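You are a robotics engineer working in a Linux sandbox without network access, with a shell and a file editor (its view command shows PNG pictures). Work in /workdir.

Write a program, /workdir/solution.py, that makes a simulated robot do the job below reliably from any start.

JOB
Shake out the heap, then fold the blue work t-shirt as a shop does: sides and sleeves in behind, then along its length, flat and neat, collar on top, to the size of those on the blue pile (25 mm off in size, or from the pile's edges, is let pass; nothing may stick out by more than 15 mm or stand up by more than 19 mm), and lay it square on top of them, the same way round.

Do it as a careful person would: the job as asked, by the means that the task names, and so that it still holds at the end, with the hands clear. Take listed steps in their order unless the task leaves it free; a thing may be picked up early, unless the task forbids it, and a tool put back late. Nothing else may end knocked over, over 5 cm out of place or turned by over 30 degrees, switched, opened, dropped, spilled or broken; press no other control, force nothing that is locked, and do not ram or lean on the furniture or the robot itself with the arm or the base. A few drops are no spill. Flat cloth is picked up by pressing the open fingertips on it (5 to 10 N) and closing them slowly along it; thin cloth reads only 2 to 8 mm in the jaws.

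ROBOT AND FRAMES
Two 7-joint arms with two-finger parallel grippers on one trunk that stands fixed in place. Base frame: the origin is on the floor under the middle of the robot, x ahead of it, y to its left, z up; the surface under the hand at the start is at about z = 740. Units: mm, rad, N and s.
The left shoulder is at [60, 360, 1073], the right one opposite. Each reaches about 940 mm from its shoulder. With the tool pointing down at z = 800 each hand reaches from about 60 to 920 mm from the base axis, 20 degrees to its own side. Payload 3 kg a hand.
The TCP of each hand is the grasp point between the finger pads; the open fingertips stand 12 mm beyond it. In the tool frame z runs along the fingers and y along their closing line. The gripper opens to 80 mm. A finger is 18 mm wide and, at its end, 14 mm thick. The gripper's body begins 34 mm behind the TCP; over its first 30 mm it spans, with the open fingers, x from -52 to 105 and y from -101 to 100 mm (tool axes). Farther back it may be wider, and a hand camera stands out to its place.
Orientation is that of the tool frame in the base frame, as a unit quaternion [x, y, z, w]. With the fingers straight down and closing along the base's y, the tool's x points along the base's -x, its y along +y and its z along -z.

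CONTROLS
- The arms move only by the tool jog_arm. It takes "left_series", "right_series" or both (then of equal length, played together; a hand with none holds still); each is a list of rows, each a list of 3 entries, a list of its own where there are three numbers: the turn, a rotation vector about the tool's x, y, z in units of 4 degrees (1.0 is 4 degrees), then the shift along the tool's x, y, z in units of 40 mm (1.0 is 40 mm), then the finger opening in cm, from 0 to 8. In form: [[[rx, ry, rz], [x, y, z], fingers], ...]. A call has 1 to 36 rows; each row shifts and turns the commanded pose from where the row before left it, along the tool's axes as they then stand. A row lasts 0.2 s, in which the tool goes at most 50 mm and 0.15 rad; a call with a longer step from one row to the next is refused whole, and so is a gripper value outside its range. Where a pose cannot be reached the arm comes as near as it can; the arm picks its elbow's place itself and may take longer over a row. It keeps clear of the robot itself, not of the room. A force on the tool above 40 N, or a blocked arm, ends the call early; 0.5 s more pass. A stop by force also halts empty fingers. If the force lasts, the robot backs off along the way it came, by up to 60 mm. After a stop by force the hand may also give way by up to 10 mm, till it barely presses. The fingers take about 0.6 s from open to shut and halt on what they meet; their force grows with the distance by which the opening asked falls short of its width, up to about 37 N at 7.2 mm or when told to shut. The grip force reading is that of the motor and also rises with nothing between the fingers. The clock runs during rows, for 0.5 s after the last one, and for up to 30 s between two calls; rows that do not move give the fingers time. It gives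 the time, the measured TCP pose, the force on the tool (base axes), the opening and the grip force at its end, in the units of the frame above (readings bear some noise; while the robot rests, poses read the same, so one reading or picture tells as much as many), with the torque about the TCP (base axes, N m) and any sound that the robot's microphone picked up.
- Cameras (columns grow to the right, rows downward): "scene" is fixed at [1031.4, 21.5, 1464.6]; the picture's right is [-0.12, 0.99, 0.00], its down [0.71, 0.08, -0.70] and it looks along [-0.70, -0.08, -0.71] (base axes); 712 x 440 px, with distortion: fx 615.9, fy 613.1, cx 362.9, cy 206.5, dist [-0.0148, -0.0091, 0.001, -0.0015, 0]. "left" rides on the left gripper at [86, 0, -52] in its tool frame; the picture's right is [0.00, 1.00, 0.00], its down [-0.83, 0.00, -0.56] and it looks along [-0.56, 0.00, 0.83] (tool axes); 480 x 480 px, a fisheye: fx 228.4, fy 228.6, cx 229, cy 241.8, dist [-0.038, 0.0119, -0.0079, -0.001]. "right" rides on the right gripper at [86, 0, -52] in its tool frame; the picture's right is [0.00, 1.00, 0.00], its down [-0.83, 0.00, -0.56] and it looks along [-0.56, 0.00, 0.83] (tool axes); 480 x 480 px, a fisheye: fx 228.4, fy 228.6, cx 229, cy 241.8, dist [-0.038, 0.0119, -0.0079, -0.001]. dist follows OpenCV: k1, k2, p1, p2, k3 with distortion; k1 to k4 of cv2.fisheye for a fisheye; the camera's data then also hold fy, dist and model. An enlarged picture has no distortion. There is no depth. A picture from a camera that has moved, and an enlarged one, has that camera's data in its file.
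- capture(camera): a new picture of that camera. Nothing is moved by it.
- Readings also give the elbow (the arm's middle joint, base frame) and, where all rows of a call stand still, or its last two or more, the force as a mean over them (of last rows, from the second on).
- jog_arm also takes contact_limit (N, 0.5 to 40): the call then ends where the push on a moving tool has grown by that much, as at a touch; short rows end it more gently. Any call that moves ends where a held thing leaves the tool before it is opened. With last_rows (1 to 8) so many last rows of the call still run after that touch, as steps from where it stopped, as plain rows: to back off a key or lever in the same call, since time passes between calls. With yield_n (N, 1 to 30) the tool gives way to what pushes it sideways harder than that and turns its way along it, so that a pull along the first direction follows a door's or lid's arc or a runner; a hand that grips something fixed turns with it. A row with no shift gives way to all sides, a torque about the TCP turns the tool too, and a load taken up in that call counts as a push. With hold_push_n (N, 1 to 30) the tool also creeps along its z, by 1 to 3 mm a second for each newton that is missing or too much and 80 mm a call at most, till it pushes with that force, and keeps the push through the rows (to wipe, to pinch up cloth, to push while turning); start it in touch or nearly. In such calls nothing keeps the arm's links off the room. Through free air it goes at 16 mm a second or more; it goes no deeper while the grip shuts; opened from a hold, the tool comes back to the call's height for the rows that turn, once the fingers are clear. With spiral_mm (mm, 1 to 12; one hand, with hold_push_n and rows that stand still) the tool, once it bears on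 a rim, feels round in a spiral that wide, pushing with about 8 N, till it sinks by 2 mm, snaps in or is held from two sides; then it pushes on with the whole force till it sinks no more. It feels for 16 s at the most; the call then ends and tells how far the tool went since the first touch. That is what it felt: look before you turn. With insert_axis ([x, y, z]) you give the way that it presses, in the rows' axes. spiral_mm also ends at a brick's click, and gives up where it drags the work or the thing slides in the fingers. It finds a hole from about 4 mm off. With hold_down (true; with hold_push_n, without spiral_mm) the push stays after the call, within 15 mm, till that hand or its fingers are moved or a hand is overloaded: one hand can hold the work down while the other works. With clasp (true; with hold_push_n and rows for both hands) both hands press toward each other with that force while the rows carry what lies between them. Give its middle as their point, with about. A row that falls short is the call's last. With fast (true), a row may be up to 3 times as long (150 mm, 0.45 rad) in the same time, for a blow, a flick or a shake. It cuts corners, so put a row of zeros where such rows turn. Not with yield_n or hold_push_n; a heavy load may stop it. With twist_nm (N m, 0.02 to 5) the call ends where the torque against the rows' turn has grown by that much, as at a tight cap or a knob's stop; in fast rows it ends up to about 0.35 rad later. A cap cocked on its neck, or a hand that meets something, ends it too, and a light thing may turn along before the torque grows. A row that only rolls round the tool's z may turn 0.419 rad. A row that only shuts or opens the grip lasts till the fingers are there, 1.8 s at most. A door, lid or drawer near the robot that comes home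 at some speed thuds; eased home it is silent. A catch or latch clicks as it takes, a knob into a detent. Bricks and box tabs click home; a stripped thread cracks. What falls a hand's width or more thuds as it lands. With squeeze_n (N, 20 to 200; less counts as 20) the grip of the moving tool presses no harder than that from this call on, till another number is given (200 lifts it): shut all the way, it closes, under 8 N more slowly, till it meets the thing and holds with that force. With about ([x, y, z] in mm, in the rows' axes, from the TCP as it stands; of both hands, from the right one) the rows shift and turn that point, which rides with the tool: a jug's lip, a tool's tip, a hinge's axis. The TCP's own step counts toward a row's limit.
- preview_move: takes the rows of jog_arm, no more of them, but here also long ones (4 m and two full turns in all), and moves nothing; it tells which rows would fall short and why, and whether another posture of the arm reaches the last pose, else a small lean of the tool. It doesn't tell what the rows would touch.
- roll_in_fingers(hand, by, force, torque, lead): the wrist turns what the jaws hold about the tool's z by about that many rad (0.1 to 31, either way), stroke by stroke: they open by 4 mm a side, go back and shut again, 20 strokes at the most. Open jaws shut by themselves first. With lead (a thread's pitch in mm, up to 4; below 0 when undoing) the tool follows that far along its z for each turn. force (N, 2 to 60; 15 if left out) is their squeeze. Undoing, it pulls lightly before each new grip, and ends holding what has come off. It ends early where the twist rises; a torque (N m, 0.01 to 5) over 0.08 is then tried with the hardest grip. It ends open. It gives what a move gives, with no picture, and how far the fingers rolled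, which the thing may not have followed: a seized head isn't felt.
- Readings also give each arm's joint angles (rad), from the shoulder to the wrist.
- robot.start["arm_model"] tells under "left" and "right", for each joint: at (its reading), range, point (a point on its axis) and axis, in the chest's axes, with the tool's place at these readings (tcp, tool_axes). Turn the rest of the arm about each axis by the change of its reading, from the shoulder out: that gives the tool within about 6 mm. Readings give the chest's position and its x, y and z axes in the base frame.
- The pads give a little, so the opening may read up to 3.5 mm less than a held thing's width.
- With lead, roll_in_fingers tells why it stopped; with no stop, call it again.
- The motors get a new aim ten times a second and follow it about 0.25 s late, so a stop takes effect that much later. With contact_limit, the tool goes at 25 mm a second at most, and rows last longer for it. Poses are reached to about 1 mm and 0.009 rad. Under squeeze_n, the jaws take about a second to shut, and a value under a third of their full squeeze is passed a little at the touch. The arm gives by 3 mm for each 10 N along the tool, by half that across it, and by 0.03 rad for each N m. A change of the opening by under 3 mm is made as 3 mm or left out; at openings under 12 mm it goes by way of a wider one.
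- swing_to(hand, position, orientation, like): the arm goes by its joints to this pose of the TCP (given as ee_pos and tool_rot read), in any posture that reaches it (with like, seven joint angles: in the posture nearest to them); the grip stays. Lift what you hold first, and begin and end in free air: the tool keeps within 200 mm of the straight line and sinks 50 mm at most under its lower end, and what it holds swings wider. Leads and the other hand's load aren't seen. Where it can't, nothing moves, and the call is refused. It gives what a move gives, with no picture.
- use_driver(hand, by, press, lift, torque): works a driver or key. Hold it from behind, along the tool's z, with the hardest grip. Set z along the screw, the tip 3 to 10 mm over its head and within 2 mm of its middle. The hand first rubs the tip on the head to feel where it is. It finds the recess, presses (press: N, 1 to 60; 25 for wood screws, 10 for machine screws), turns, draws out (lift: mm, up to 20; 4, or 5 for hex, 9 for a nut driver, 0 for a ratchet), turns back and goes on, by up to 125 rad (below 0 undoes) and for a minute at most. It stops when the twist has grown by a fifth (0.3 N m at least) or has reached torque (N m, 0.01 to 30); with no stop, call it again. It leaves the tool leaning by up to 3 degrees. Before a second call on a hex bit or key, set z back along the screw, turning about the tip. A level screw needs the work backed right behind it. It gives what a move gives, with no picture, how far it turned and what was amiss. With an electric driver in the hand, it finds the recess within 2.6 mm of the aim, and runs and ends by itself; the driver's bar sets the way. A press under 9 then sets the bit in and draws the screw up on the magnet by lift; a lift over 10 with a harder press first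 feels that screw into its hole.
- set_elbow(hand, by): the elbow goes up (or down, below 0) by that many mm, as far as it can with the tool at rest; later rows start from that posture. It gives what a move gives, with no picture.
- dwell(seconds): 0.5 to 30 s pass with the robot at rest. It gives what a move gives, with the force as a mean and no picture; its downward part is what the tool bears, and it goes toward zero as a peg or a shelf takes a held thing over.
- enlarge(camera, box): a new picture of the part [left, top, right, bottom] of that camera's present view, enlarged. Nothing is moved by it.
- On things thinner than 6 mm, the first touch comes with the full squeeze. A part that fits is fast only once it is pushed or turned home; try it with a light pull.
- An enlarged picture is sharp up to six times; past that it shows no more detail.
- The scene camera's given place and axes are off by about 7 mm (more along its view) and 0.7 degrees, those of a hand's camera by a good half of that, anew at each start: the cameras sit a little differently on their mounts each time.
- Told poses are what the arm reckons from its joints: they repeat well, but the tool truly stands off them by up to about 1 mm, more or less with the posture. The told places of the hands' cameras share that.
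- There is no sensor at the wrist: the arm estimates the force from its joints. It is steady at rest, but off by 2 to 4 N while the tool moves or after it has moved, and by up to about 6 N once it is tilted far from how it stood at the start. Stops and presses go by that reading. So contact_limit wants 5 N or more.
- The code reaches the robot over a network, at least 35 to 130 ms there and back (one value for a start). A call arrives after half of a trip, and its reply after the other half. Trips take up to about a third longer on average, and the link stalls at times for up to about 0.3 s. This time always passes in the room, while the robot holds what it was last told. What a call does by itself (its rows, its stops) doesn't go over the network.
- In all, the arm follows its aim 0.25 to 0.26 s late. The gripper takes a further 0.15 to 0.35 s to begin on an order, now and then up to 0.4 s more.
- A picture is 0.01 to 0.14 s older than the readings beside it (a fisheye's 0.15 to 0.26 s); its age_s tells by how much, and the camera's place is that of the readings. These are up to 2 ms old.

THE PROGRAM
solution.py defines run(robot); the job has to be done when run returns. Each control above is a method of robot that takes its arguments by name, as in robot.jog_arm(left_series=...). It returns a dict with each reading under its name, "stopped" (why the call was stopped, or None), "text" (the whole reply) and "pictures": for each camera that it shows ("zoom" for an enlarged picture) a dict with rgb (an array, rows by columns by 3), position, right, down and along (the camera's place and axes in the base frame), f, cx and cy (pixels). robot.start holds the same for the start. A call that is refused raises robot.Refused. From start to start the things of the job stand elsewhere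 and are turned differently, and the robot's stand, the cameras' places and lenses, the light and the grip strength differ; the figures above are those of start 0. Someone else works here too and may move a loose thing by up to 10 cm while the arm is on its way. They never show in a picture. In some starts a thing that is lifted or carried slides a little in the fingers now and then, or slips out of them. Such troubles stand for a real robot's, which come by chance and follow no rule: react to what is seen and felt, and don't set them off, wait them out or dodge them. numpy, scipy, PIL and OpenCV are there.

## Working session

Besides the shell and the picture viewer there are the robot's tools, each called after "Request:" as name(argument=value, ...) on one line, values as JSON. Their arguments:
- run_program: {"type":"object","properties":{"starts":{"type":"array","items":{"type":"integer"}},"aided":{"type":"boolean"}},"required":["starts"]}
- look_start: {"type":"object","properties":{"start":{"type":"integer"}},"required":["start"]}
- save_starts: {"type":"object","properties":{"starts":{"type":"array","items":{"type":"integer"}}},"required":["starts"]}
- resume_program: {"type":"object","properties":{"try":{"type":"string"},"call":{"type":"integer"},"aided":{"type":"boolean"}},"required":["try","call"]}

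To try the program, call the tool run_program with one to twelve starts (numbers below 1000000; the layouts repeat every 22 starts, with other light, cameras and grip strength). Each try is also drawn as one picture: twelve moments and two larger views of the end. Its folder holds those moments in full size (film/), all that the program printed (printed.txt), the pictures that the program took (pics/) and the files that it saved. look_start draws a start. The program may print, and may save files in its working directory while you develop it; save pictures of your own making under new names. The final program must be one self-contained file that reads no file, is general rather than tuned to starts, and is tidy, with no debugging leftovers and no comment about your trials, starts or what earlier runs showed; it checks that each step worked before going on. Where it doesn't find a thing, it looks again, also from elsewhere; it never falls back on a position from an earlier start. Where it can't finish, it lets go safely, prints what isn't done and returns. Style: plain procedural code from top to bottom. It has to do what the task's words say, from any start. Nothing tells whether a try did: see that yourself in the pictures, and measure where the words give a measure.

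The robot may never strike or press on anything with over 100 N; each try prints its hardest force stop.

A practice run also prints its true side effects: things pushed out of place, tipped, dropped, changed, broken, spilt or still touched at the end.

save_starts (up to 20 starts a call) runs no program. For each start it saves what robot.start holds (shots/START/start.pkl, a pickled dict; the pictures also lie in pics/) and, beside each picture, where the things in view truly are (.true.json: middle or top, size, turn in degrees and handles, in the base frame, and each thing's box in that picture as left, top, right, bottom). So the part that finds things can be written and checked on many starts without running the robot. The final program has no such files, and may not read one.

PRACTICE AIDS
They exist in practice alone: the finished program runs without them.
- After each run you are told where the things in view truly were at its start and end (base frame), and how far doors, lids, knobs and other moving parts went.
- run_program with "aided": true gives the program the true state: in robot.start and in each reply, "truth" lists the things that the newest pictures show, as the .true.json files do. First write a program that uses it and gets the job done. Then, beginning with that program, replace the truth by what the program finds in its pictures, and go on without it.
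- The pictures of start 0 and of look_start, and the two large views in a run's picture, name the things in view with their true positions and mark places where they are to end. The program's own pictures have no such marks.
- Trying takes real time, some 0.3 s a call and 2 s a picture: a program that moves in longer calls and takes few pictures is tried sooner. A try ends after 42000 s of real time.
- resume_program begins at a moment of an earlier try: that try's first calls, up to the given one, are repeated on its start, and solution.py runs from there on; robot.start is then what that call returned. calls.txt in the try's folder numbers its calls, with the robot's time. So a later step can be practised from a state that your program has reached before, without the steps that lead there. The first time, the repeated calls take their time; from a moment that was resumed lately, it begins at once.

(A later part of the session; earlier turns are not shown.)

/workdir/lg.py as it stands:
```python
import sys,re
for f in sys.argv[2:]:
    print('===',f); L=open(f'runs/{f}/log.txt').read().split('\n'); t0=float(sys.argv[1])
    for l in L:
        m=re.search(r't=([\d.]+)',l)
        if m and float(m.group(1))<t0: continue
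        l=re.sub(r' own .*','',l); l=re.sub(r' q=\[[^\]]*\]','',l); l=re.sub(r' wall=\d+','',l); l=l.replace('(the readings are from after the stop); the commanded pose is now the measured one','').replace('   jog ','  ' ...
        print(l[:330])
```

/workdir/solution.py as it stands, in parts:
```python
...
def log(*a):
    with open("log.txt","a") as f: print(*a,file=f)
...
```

View /workdir/m.png

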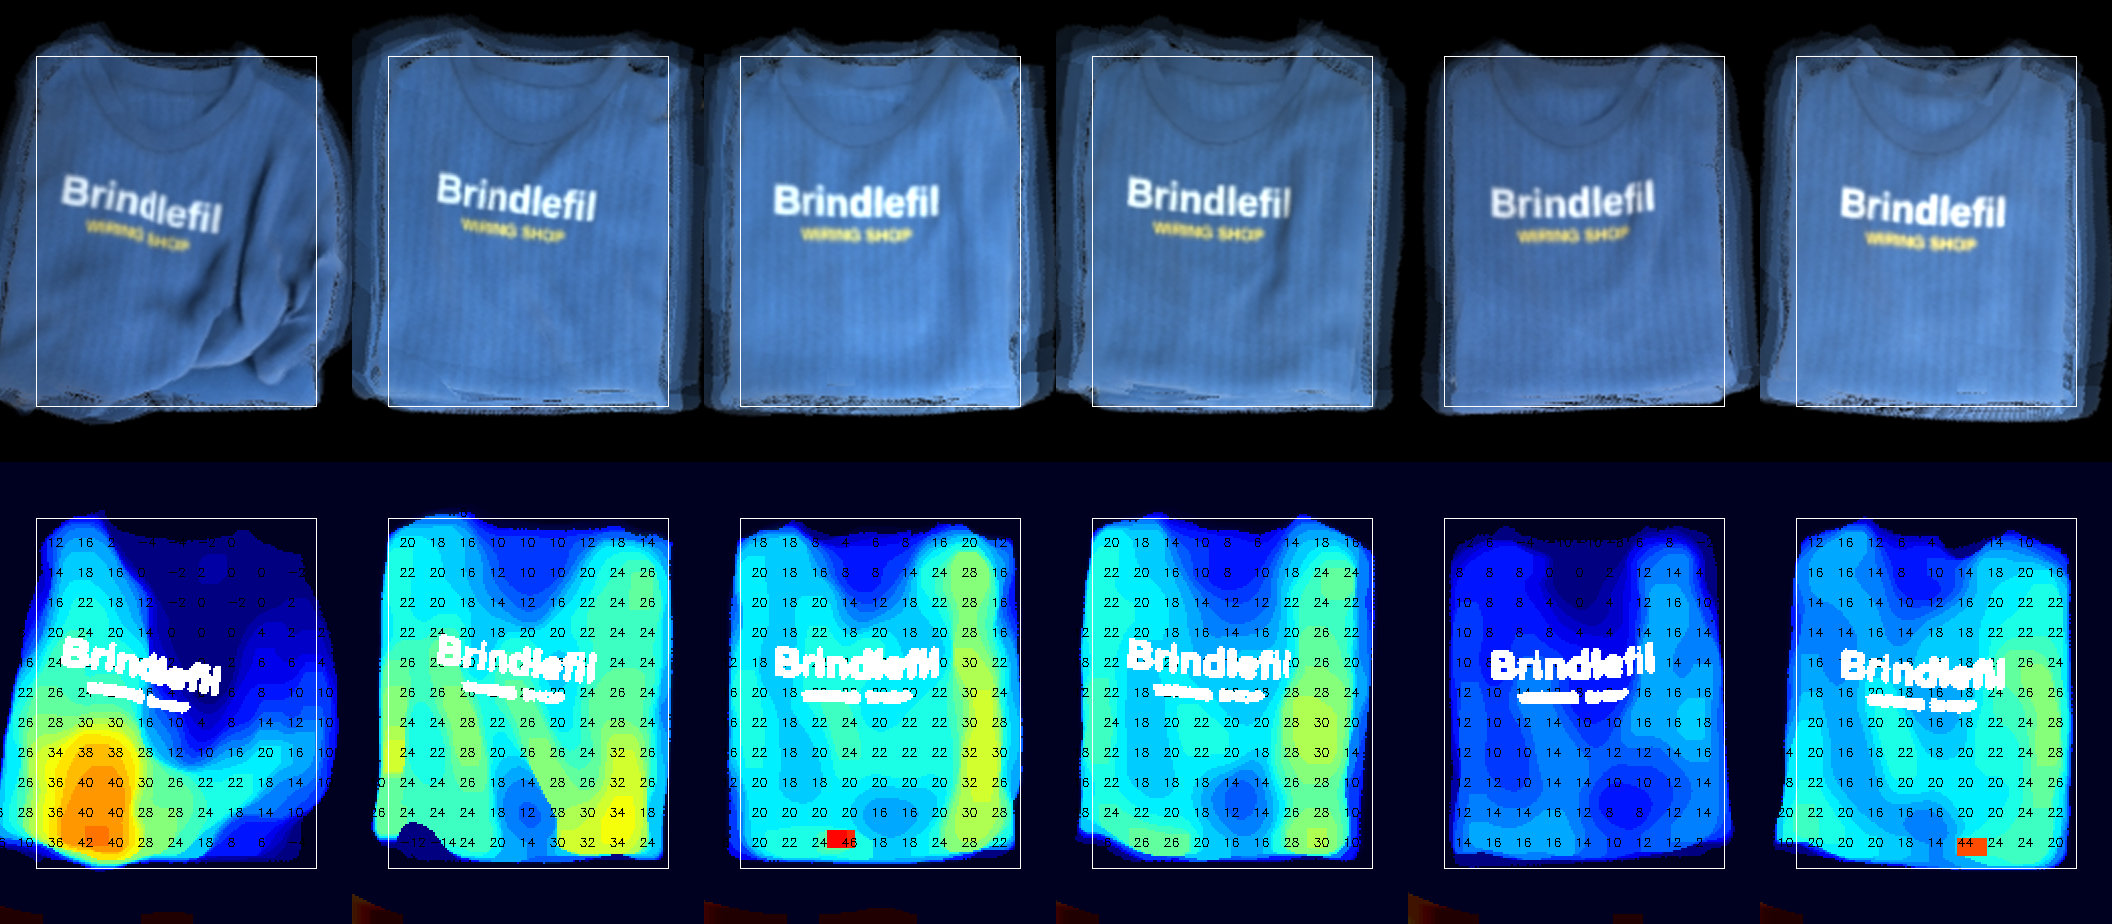

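```bash
cd /workdir && python3 lg.py 168 030_start1 | cut -c1-260 | head -70; ls runs/030_start1; for s in 1 2 3 6 7 9; do grep -A8 "^\[ends" runs/030_start$s/log.txt | tail -9 | grep -E "ends|rows=0|pinched" | sed -e 's/ q=\[[^]]*\]//g' | cut -c1-250; done
```

```text
=== 030_start1
  t=168.1 rows=4 | l [473,93,854] err=[-1,2,-6] 0.4deg F=[1,0,-2] w=23.6 | r [387,-400,855] err=[-1,1,-5] 0.3deg F=[0,-1,2] w=24.2 
  t=170.3 rows=8 | l [531,-35,1102] err=[0,-1,0] 0.2deg F=[1,0,0] w=79.7 | r [556,-389,1103] err=[0,0,1] 0.1deg F=[1,0,2] w=79.7 
[strip] t=170.3 widths=[260.1,270.1,272.1,272.1,272.1,272.0,276.1,282.0] length=681.3 crease=[318.9,-203.7] up=-90.2
  t=171.9 rows=3 | l [562,102,953] err=[1,0,1] 0.1deg F=[1,0,-1] w=50.5 
  t=174.5 rows=10 | r [342,112,761] err=[-1,0,1] 0.1deg F=[-1,1,0] w=49.6 | l [562,102,760] err=[0,0,-1] 0.1deg F=[0,1,-1] w=50.5 
  t=182.9 rows=0 | r [343,112,758] err=[0,0,-3] 0.2deg F=[0,-1,8] w=5.9 | l [561,100,756] err=[-1,-2,-4] 0.4deg F=[-1,-2,9] w=5.0 
[pinched] t=182.9
  t=186.4 rows=10 | l [558,290,1080] err=[-2,0,-2] 0.3deg F=[2,-2,-1] w=4.7 | r [345,290,1080] err=[-1,0,-2] 0.2deg F=[0,0,1] w=3.4 
[drawn] t=186.4 short=12.0 y=290.0 height=330.0
  t=187.6 rows=2 | l [560,302,1082] err=[0,0,0] 0.4deg F=[0,0,-2] w=4.7 | r [346,302,1082] err=[0,0,0] 0.3deg F=[2,0,0] w=3.4 
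[drawn] t=187.6 short=14.0 y=302.0 height=330.0
  t=188.8 rows=2 | l [560,316,1082] err=[0,0,0] 0.3deg F=[0,-2,-2] w=4.7 | r [346,316,1083] err=[0,0,1] 0.3deg F=[0,0,0] w=3.4 
[drawn] t=188.8 short=2.0 y=316.0 height=330.0
  t=191.1 rows=7 | l [560,78,942] err=[0,0,0] 0.3deg F=[2,1,-1] w=4.7 | r [346,77,942] err=[0,-1,0] 0.2deg F=[-1,1,0] w=3.4 
[aim] t=191.1 end=[466.4,-84.0] x=452.8 tip=-164.0 top=-152.0
  t=193.7 rows=9 | l [575,-84,777] err=[2,0,1] 0.3deg F=[0,0,-2] w=4.7 | r [358,-84,776] err=[-1,0,0] 0.3deg F=[-1,1,2] w=3.4 
  t=195.5 rows=4 | l [574,-84,777] err=[1,0,1] 0.4deg F=[1,-1,-2] w=29.8 | r [358,-83,776] err=[-1,1,0] 0.2deg F=[-1,0,2] w=30.4 
  t=197.7 rows=4 | l [575,-130,867] err=[1,0,1] 0.4deg F=[2,1,-1] w=29.8 | r [359,-128,866] err=[0,1,0] 0.2deg F=[0,0,1] w=30.4 
[folded] t=197.7
  t=199.7 rows=6 | l [574,-69,946] err=[1,0,0] 0.3deg F=[1,-2,-2] w=29.8 | r [560,-480,1052] err=[0,0,0] 0.5deg F=[0,0,1] w=80.0 
  t=201.2 rows=4 | l [540,-3,1052] err=[0,1,0] 0.3deg F=[2,2,-2] w=80.0 
[packet] t=201.2 size=[361.7,273.9] widths=[276.2,268.9,268.9,268.9,272.9,274.8,280.2,279.9] mids=[132.8,132.7,134.2,135.7,137.2,137.7,138.5,139.7] up=-92.3
[ends] t=201.2 left=[355.0,-119.9] right=[569.0,-122.2]
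  t=203.0 rows=4 | l [480,298,1082] err=[0,-2,0] 0.4deg F=[2,-1,0] w=80.0 
  t=207.1 rows=0 | r [544,-774,1089] err=[0,0,0] 0.0deg F=[0,-1,1] w=80.0 
  t=208.3 rows=3 | r [544,-774,1089] err=[0,0,0] 0.4deg F=[0,0,1] w=80.0 
[pile] t=208.3 centre=[471.1,-774.3] yaw=-3.9 size=[343.5,274.5] true=[([473,-777,777],-4.0),([490,-778,757],-6.0),([480,-773,744],-5.0)]
  t=209.7 rows=3 | r [544,-774,1089] err=[0,0,0] 0.3deg F=[-1,-1,1] w=80.0 
[pile] t=209.7 centre=[471.1,-774.1] yaw=-4.0 size=[343.4,274.3] true=[([473,-777,777],-4.0),([490,-778,757],-6.0),([480,-773,744],-5.0)]
  t=211.7 rows=6 | r [457,-964,912] err=[-1,-1,2] 0.1deg F=[-1,2,2] w=80.0 
  t=213.1 rows=4 | r [457,-965,770] err=[-1,-1,0] 0.4deg F=[-1,0,2] w=80.0 
  t=214.3 rows=1 | r [456,-964,755] err=[-2,0,-1] 0.5deg F=[0,0,2] w=80.0 
  t=219.3 rows=22 | r [484,-582,755] err=[0,-1,-1] 0.2deg F=[1,-1,1] w=80.0 
  t=220.5 rows=3 | r [484,-581,927] err=[0,-1,-2] 0.2deg F=[2,0,1] w=80.0 
  t=222.9 rows=9 | r [551,-386,1090] err=[1,0,1] 0.3deg F=[0,-1,1] w=80.0 
[pile] t=222.9 centre=[478.8,-385.4] yaw=3.3 size=[344.7,274.6] true=[([482,-389,777],3.0),([497,-381,757],1.0),([488,-384,744],2.0)]
[pushed] t=222.9 off=[1.4,0.3] yaw=3.3 home_yaw=-3.9
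  t=224.5 rows=4 | r [471,-294,1002] err=[0,0,0] 0.3deg F=[0,1,1] w=80.0 
  t=226.0 rows=3 | r [492,-379,1002] err=[0,0,0] 0.2deg F=[0,-1,1] w=80.0 
  t=227.5 rows=4 | r [473,-490,1001] err=[0,0,-1] 0.2deg F=[-1,0,2] w=80.0 
  t=229.1 rows=4 | r [626,-465,1003] err=[0,1,1] 0.3deg F=[0,0,1] w=80.0 
  t=230.4 rows=3 | r [638,-400,1002] err=[0,0,0] 0.3deg F=[-1,0,2] w=80.0 
  t=231.9 rows=4 | r [606,-292,1003] err=[0,0,1] 0.3deg F=[0,0,1] w=80.0 
  t=234.3 rows=2 | r [559,-480,1051] err=[-1,0,-1] 0.7deg F=[0,0,1] w=80.0 
  t=238.7 rows=0 | l [540,-4,1052] err=[0,0,0] 0.0deg F=[-1,0,-1] w=80.0 
  t=239.9 rows=3 | l [539,-4,1052] err=[-1,0,0] 0.3deg F=[0,0,-1] w=80.0 
[packet] t=239.9 size=[362.8,273.6] widths=[276.2,270.7,270.7,270.7,272.7,274.6,278.7,278.3] mids=[133.8,134.2,135.4,136.6,136.8,137.0,138.1,139.1] up=-91.8
[ends] t=239.9 left=[356.8,-120.0] right=[570.9,-122.1]
  t=241.5 rows=3 | l [420,200,1052] err=[0,0,0] 0.2deg F=[0,0,0] w=80.0 
  t=243.5 rows=7 | l [356,-121,765] err=[1,1,-1] 0.3deg F=[-2,0,0] w=69.8 | r [572,-126,764] err=[-1,-2,-2] 0.5deg F=[0,-1,2] w=70.1 
  t=253.1 rows=0 | l [356,-120,763] err=[1,2,-3] 0.2deg F=[-2,2,9] w=8.7 | r [572,-124,757] err=[-2,0,-9] 0.1deg F=[-2,0,9] w=8.7 
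[pinched] t=253.1
  t=259.1 rows=26 | l [276,-287,1111] err=[-2,0,-3] 0.3deg F=[0,1,-1] w=7.4 | r [291,-499,1113] err=[0,1,-1] 0.5deg F=[1,-1,1] w=3.4 
[over] t=259.1
  t=264.5 rows=22 | l [595,-268,815] err=[1,0,2] 0.1deg F=[1,-1,0] w=7.4 | r [604,-484,813] err=[-1,-2,0] 0.3deg F=[-1,0,2] w=3.4 
[down] t=264.5
  t=270.7 rows=4 | l [594,-269,814] err=[0,0,1] 0.1deg F=[3,-2,-3] w=30.4 | r [604,-485,813] err=[-1,-2,0] 0.3deg F=[0,-1,1] w=30.4 
  t=272.1 rows=4 | l [639,-265,932] err=[1,1,-1] 0.2deg F=[0,0,0] w=30.4 | r [650,-482,933] err=[0,-2,0] 0.3deg F=[1,0,0] w=30.4 
  t=275.0 rows=7 | l [481,249,1083] err=[1,-1,1] 0.4deg F=[0,1,-2] w=80.0 
  t=277.2 rows=8 | r [472,-295,1003] err=[1,0,1] 0.5deg F=[-1,1,2] w=80.0 
  t=278.6 rows=3 | r [492,-379,1002] err=[0,0,0] 0.2deg F=[-1,-1,1] w=80.0 
  t=280.1 rows=4 | r [472,-490,1003] err=[-1,0,1] 0.3deg F=[0,0,0] w=80.0 
  t=281.6 rows=4 | r [627,-465,1002] err=[1,1,0] 0.1deg F=[-1,0,0] w=80.0 
  t=283.0 rows=3 | r [638,-401,1002] err=[0,-1,0] 0.1deg F=[0,0,1] w=80.0 
  t=284.5 rows=4 | r [605,-292,1002] err=[-1,0,0] 0.1deg F=[0,-1,1] w=80.0 
[smooth] t=284.5 base=43.0 top=58.0 median=26.0 shorts=[26.6,-6.9] shift=[-5.1,32.4] box=[-182.0,-156.0,166.0,176.0]
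[TRUE] t=284.5 top=59.0 centre=[-42,39] corners=[[-131,-126],[104,-132],[152,130],[-159,175]] hem/cuffs=[[130,59],[-185,136],[-63,-75],[-18,-3]] neck=[153,12]
  t=287.8 rows=4 | r [574,-480,834] err=[1,0,0] 0.2deg F=[0,-1,1] w=13.9 
  t=288.8 rows=2 | r [573,-481,815] err=[0,-1,0] 0.2deg F=[-1,-1,0] w=13.9 
calls.txt
d01_pile.png
d02_pile.png
d03_heap.png
d04_close.png
d05_tail.png
d06_third.png
d07_open.png
d08_open.png
d09_facedown.png
d10_strip.png
d11_drawn.png
d12_drawn.png
d13_drawn.png
d14_aim.png
d15_packet.png
d16_pile.png
d17_pile.png
d18_pile.png
d19_packet.png
d20_over_scene.png
d21_over_right.png
d22_setback_scene.png
d23_pile.png
d24_pile.png
film
film.png
k01.pkl
k02.pkl
k03.pkl
k04.pkl
k05.pkl
k06.pkl
k07.pkl
k08.pkl
k09.pkl
k10.pkl
k11.pkl
k12.pkl
k13.pkl
k14.pkl
k15.pkl
k16.pkl
k17.pkl
k18.pkl
k19.pkl
k20.pkl
k21.pkl
k22.pkl
k23.pkl
k24.pkl
k25.pkl
k26.pkl
k27.pkl
k28.pkl
k29.pkl
k30.pkl
k31.pkl
k32.pkl
k33.pkl
k34.pkl
k35.pkl
k36.pkl
k37.pkl
k38.pkl
k39.pkl
k40.pkl
k41.pkl
k42.pkl
k43.pkl
k44.pkl
k45.pkl
k46.pkl
k47.pkl
k48.pkl
k49.pkl
k50.pkl
k51.pkl
k52.pkl
k53.pkl
log.txt
pics
printed.txt
scan1.png
scan2.png
scan3.png
scan4.png
scan5.png
scan6.png
solution.py
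views_pile1.pkl
views_pile2.pkl
views_pile3.pkl
views_pile4.pkl
views_pile5.pkl
views_pile6.pkl
[ends] t=239.9 wall=1607 left=[356.8, -120.0] right=[570.9, -122.1] own [[428, -115, 761], [546, -79, 756], [427, -44, 750], [538, -28, 745]] neck [461, -153, 742] top 785.0 open 0.29
   jog t=253.1 rows=0 | l [356, -120, 763] err=[1, 2, -3] 0.2deg F=[-2, 2, 9] w=8.7 | r [572, -124, 757] err=[-2, 0, -9] 0.1deg F=[-2, 0, 9] w=8.7 
[pinched] t=253.1 wall=1739 own [[423, -111, 776], [545, -84, 752], [427, -54, 750], [537, -33, 745]] neck [457, -143, 753] top 785.0 open 0.27
[ends] t=239.2 wall=1745 left=[400.1, -102.0] right=[614.0, -98.0] own [[448, -106, 753], [597, -103, 755], [458, 2, 755], [553, -18, 745]] neck [512, -133, 742] top 780.0 open 0.29
   jog t=248.0 rows=0 | l [398, -99, 759] err=[0, 5, -7] 0.8deg F=[-1, 2, 5] w=16.4 | r [614, -100, 762] err=[-3, 1, -4] 0.4deg F=[0, -1, 7] w=16.0 !! stopped in row 6 (right hand): the held thing left the tool; the commanded pose is now the measured
   jog t=250.0 rows=0 | l [399, -100, 759] err=[0, 0, 0] 0.3deg F=[-1, 5, 9] w=7.4 | r [614, -99, 763] err=[0, 1, 2] 0.1deg F=[-1, 0, 8] w=8.5 
[pinched] t=250.0 wall=1854 own [[450, -102, 767], [597, -101, 763], [459, -8, 755], [554, -28, 745]] neck [510, -125, 754] top 778.0 open 0.26
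[ends] t=234.7 wall=1624 left=[327.9, -88.2] right=[541.8, -79.8] own [[368, -88, 750], [510, -75, 760], [377, 9, 751], [495, 4, 745]] neck [426, -115, 742] top 782.0 open 0.28
   jog t=244.0 rows=0 | l [327, -87, 761] err=[0, 4, -5] 0.7deg F=[-1, 2, 11] w=8.6 | r [543, -78, 759] err=[-2, 4, -7] 0.4deg F=[1, 4, 10] w=7.7 
[pinched] t=244.0 wall=1729 own [[366, -83, 772], [509, -81, 764], [376, -6, 749], [492, -9, 745]] neck [427, -100, 748] top 782.0 open 0.26
[ends] t=224.3 wall=1544 left=[394.6, -94.0] right=[608.5, -100.2] own [[452, -113, 756], [599, -89, 758], [463, -11, 753], [567, -12, 745]] neck [505, -133, 742] top 781.0 open 0.28
   jog t=233.6 rows=0 | l [393, -93, 761] err=[0, 3, -5] 0.7deg F=[0, 3, 10] w=10.6 | r [608, -102, 761] err=[-3, 0, -5] 0.4deg F=[0, 1, 8] w=10.6 
[pinched] t=233.6 wall=1628 own [[444, -107, 783], [596, -100, 754], [463, -25, 753], [565, -26, 745]] neck [504, -122, 750] top 787.0 open 0.26
[ends] t=229.9 wall=1615 left=[366.0, -134.1] right=[579.9, -124.0] own [[441, -132, 752], [552, -107, 752], [421, -44, 749], [552, -45, 745]] neck [466, -165, 742] top 795.0 open 0.28
   jog t=240.0 rows=0 | l [364, -132, 760] err=[0, 4, -6] 0.8deg F=[0, 2, 10] w=8.1 | r [582, -121, 761] err=[-1, 5, -5] 0.4deg F=[-4, 1, 10] w=7.9 
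[pinched] t=240.0 wall=1714 own [[445, -133, 753], [546, -113, 748], [420, -52, 749], [551, -54, 745]] neck [465, -152, 749] top 795.0 open 0.25
[ends] t=227.1 wall=1536 left=[389.6, -94.1] right=[603.8, -100.0] own [[438, -103, 755], [555, -94, 750], [441, -4, 755], [560, -1, 745]] neck [501, -127, 742] top 794.0 open 0.28
   jog t=235.8 rows=0 | l [388, -94, 760] err=[0, 3, -6] 0.7deg F=[-2, 1, 4] w=15.3 | r [605, -100, 759] err=[-1, 2, -7] 0.4deg F=[-1, 0, 4] w=16.7 !! stopped in row 6 (right hand): the held thing left the tool; the commanded pose is now the measured
   jog t=237.8 rows=0 | l [388, -94, 759] err=[0, 0, 0] 0.3deg F=[-2, 2, 8] w=8.7 | r [605, -99, 759] err=[0, 1, 0] 0.5deg F=[-2, -2, 9] w=8.5 
[pinched] t=237.8 wall=1627 own [[437, -92, 774], [551, -99, 759], [441, -12, 754], [559, -9, 745]] neck [501, -116, 754] top 793.0 open 0.26
```

```bash
cd /workdir && python3 - <<'E'
import cv2,glob,numpy as np
ims=[]
for s in (1,2,3,6,7,9):
    f=sorted(glob.glob(f'runs/030_start{s}/d*_packet.png'))[-1]; im=cv2.imread(f)
    g=(im[...,1]==255)&(im[...,0]==0); r,c=np.nonzero(g); r,c=int(r.mean()),int(c.mean())
    ims.append(cv2.resize(np.clip(im[r-90:r+90,c-110:c+110]*1.4,0,255).astype('u1'),None,fx=3,fy=3,interpolation=cv2.INTER_CUBIC))
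cv2.imwrite('m.png',np.vstack([np.hstack(ims[:3]),np.hstack(ims[3:])]))
E
```

```text
(no output)
```

View /workdir/m.png

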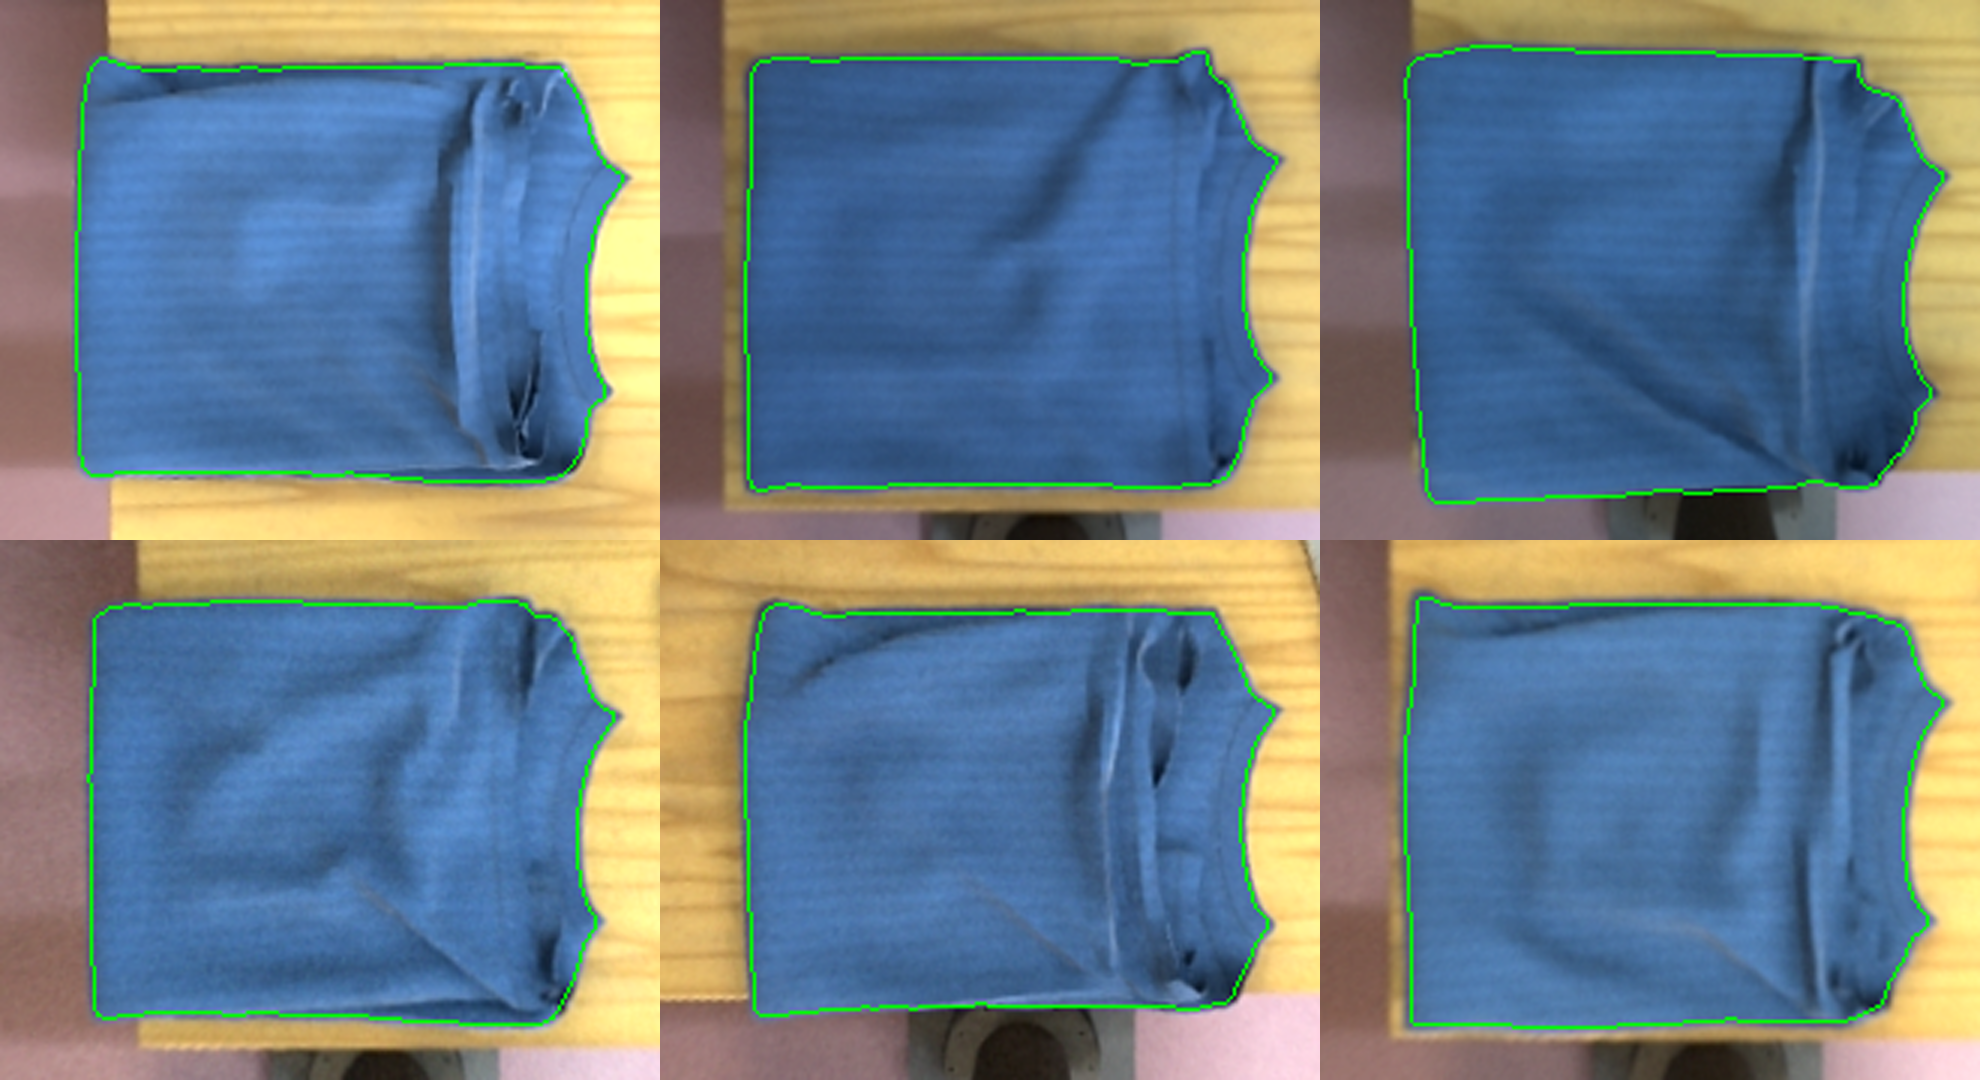

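```bash
cd /workdir && cat > t14.py <<'E'
import glob,re,sys,numpy as np,ast
for d in sorted(sum((glob.glob(f'runs/{p}_start*') for p in sys.argv[1:]),[])):
    L=open(d+'/log.txt').read().split('\n'); src=open(d+'/solution.py').read()
    idx=[i for i,l in enumerate(L) if l.startswith('[ends')]
    if len(idx)<2: continue
    i=idx[-1]; own=lambda l:(np.array(ast.literal_eval(re.search(r'own (\[\[.*?\]\])',l)[1])),np.array(ast.literal_eval(re.search(r'neck (\[.*?\])',l)[1])))
    try: o,n=own(L[i])
    except Exception: continue
    sp=[float(x) for x in re.findall(r'(?:left|right)=\[[-\d.]+, ([-\d.]+)\]',L[i])]
    size=re.search(r'size=\[([\d.]+), ([\d.]+)',L[i-1]).groups()
    W=lambda l:re.findall(r'w=([\d.]+)',l)
    j=next(k for k in range(i,len(L)) if L[k].startswith('[pinched')) if any(l.startswith('[pinched') for l in L[i:]) else None
    k=next((k for k in range(i,len(L)) if L[k].startswith('[over')),None)
    a=max(k for k in range(i) if L[k].startswith('[aim')); tip=float(re.search(r'tip=([-\d.]+)',L[a])[1]); oa,na=own(L[a]); end=float(re.search(r'end=\[[-\d.]+, ([-\d.]+)',L[a])[1])
    T=[l for l in L if l.startswith('[TRUE')]
    print(d[5:].ljust(12),'aim',round(end-tip),'tip-neck',round(tip-na[1]),'hemw',W(L[a-1]),'L',size[0],'hem',o[:2,1]-n[1],'spot',np.round(np.array(sp)-n[1]),'w',W(L[j-1]) if j else '',W(L[k-1]) if k else '', 'top',[int(float(re.search(r'top=([\d.]+)',t)[1])) for t in T[:1]+T[-1:]])
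E
python3 t14.py 025 026 027 028 029 030
```

```text
027_start0   aim 78 tip-neck -26 hemw ['4.3', '5.1'] L 358.5 hem [23 28] spot [37. 27.] w ['9.0', '2.0'] ['7.4', '2.0'] top [45, 45]
027_start19  aim 78 tip-neck -19 hemw ['3.5', '3.5'] L 329.2 hem [26 58] spot [35. 29.] w ['7.7', '8.2'] ['7.0', '6.9'] top [60, 60]
027_start20  aim 78 tip-neck -19 hemw ['3.5', '3.1'] L 357.4 hem [30 40] spot [33. 33.] w ['8.8', '6.6'] ['7.7', '5.6'] top [43, 43]
027_start4   aim 78 tip-neck -14 hemw ['5.0', '3.1'] L 329.6 hem [32 43] spot [32. 32.] w ['8.0', '9.9'] ['6.3', '8.4'] top [38, 38]
027_start8   aim 78 tip-neck -20 hemw ['4.7', '4.0'] L 352.1 hem [27 38] spot [40. 36.] w ['7.7', '8.3'] ['7.0', '7.0'] top [29, 29]
028_start0   aim 80 tip-neck -26 hemw ['2.7', '4.3'] L 363.6 hem [26 70] spot [33. 31.] w ['8.2', '8.2'] ['6.6', '7.0'] top [43, 35]
028_start12  aim 80 tip-neck -21 hemw ['6.4', '3.6'] L 310.1 hem [35 21] spot [35. 39.] w   top []
028_start19  aim 80 tip-neck -21 hemw ['4.3', '4.2'] L 323.0 hem [29 38] spot [32. 34.] w ['9.0', '8.3'] ['8.3', '7.7'] top [46, 39]
029_start12  aim 80 tip-neck -21 hemw ['3.2', '4.8'] L 318.5 hem [29 39] spot [35. 35.] w ['8.8', '8.8'] ['8.0', '8.0'] top [40, 31]
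029_start13  aim 80 tip-neck -23 hemw ['5.9', '3.1'] L 352.0 hem [27 29] spot [37. 35.] w ['8.0', '9.1'] ['7.0', '8.4'] top [43, 35]
029_start21  aim 80 tip-neck -21 hemw ['4.6', '3.5'] L 353.7 hem [30 57] spot [36. 32.] w ['7.3', '8.4'] ['5.9', '7.8'] top [40, 36]
029_start4   aim 80 tip-neck -12 hemw ['4.4', '3.8'] L 333.1 hem [39 50] spot [29. 33.] w ['8.0', '8.6'] ['6.3', '6.9'] top [39, 30]
030_start1   aim 80 tip-neck -11 hemw ['4.7', '3.4'] L 362.8 hem [38 74] spot [33. 31.] w ['8.7', '8.7'] ['7.4', '3.4'] top [59, 45]
030_start2   aim 80 tip-neck -26 hemw ['3.2', '6.1'] L 355.0 hem [27 30] spot [31. 35.] w ['7.4', '8.5'] ['6.7', '7.0'] top [38, 38]
030_start3   aim 80 tip-neck -27 hemw ['3.5', '4.2'] L 358.0 hem [27 40] spot [27. 35.] w ['8.6', '7.7'] ['7.4', '7.0'] top [49, 32]
030_start6   aim 80 tip-neck -23 hemw ['4.6', '4.6'] L 348.6 hem [20 44] spot [39. 33.] w ['10.6', '10.6'] ['8.4', '8.6'] top [38, 33]
030_start7   aim 80 tip-neck -8 hemw ['3.5', '3.7'] L 352.9 hem [33 58] spot [31. 41.] w ['8.1', '7.9'] ['6.8', '7.3'] top [45, 33]
030_start9   aim 80 tip-neck -21 hemw ['4.6', '3.2'] L 359.9 hem [24 33] spot [33. 27.] w ['8.7', '8.5'] ['7.7', '7.3'] top [39, 35]
```

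```bash
cd /workdir && cat > crop.py <<'E'
import cv2,glob,sys,numpy as np
tag,cols=sys.argv[1],int(sys.argv[2]); ims=[]
for d in sys.argv[3:]:
    f=sorted(glob.glob(f'{d}/d*_{tag}.png'))
    if not f: continue
    im=cv2.imread(f[-1]); im=cv2.copyMakeBorder(im,200,200,200,200,0)
    g=(im[...,1]==255)&(im[...,0]==0); r,c=np.nonzero(g); r,c=int(r.mean()),int(c.mean())
    im=cv2.resize(np.clip(im[r-90:r+90,c-110:c+110]*1.4,0,255).astype('u1'),None,fx=9/cols,fy=9/cols,interpolation=cv2.INTER_CUBIC); cv2.putText(im,d[5:],(5,18),0,0.6,(0,0,255),2); ims.append(im)
while len(ims)%cols: ims.append(ims[0]*0)
cv2.imwrite('m.png',np.vstack([np.hstack(ims[i:i+cols]) for i in range(0,len(ims),cols)]))
E
python3 crop.py aim 3 runs/030_start{1,2,3,6,7,9}; cp m.png m2.png; python3 crop.py packet 4 runs/027_start{0,19,20,4,8} runs/028_start{0,12,19} runs/029_start{12,13,21,4}
```

```text
(no output)
```

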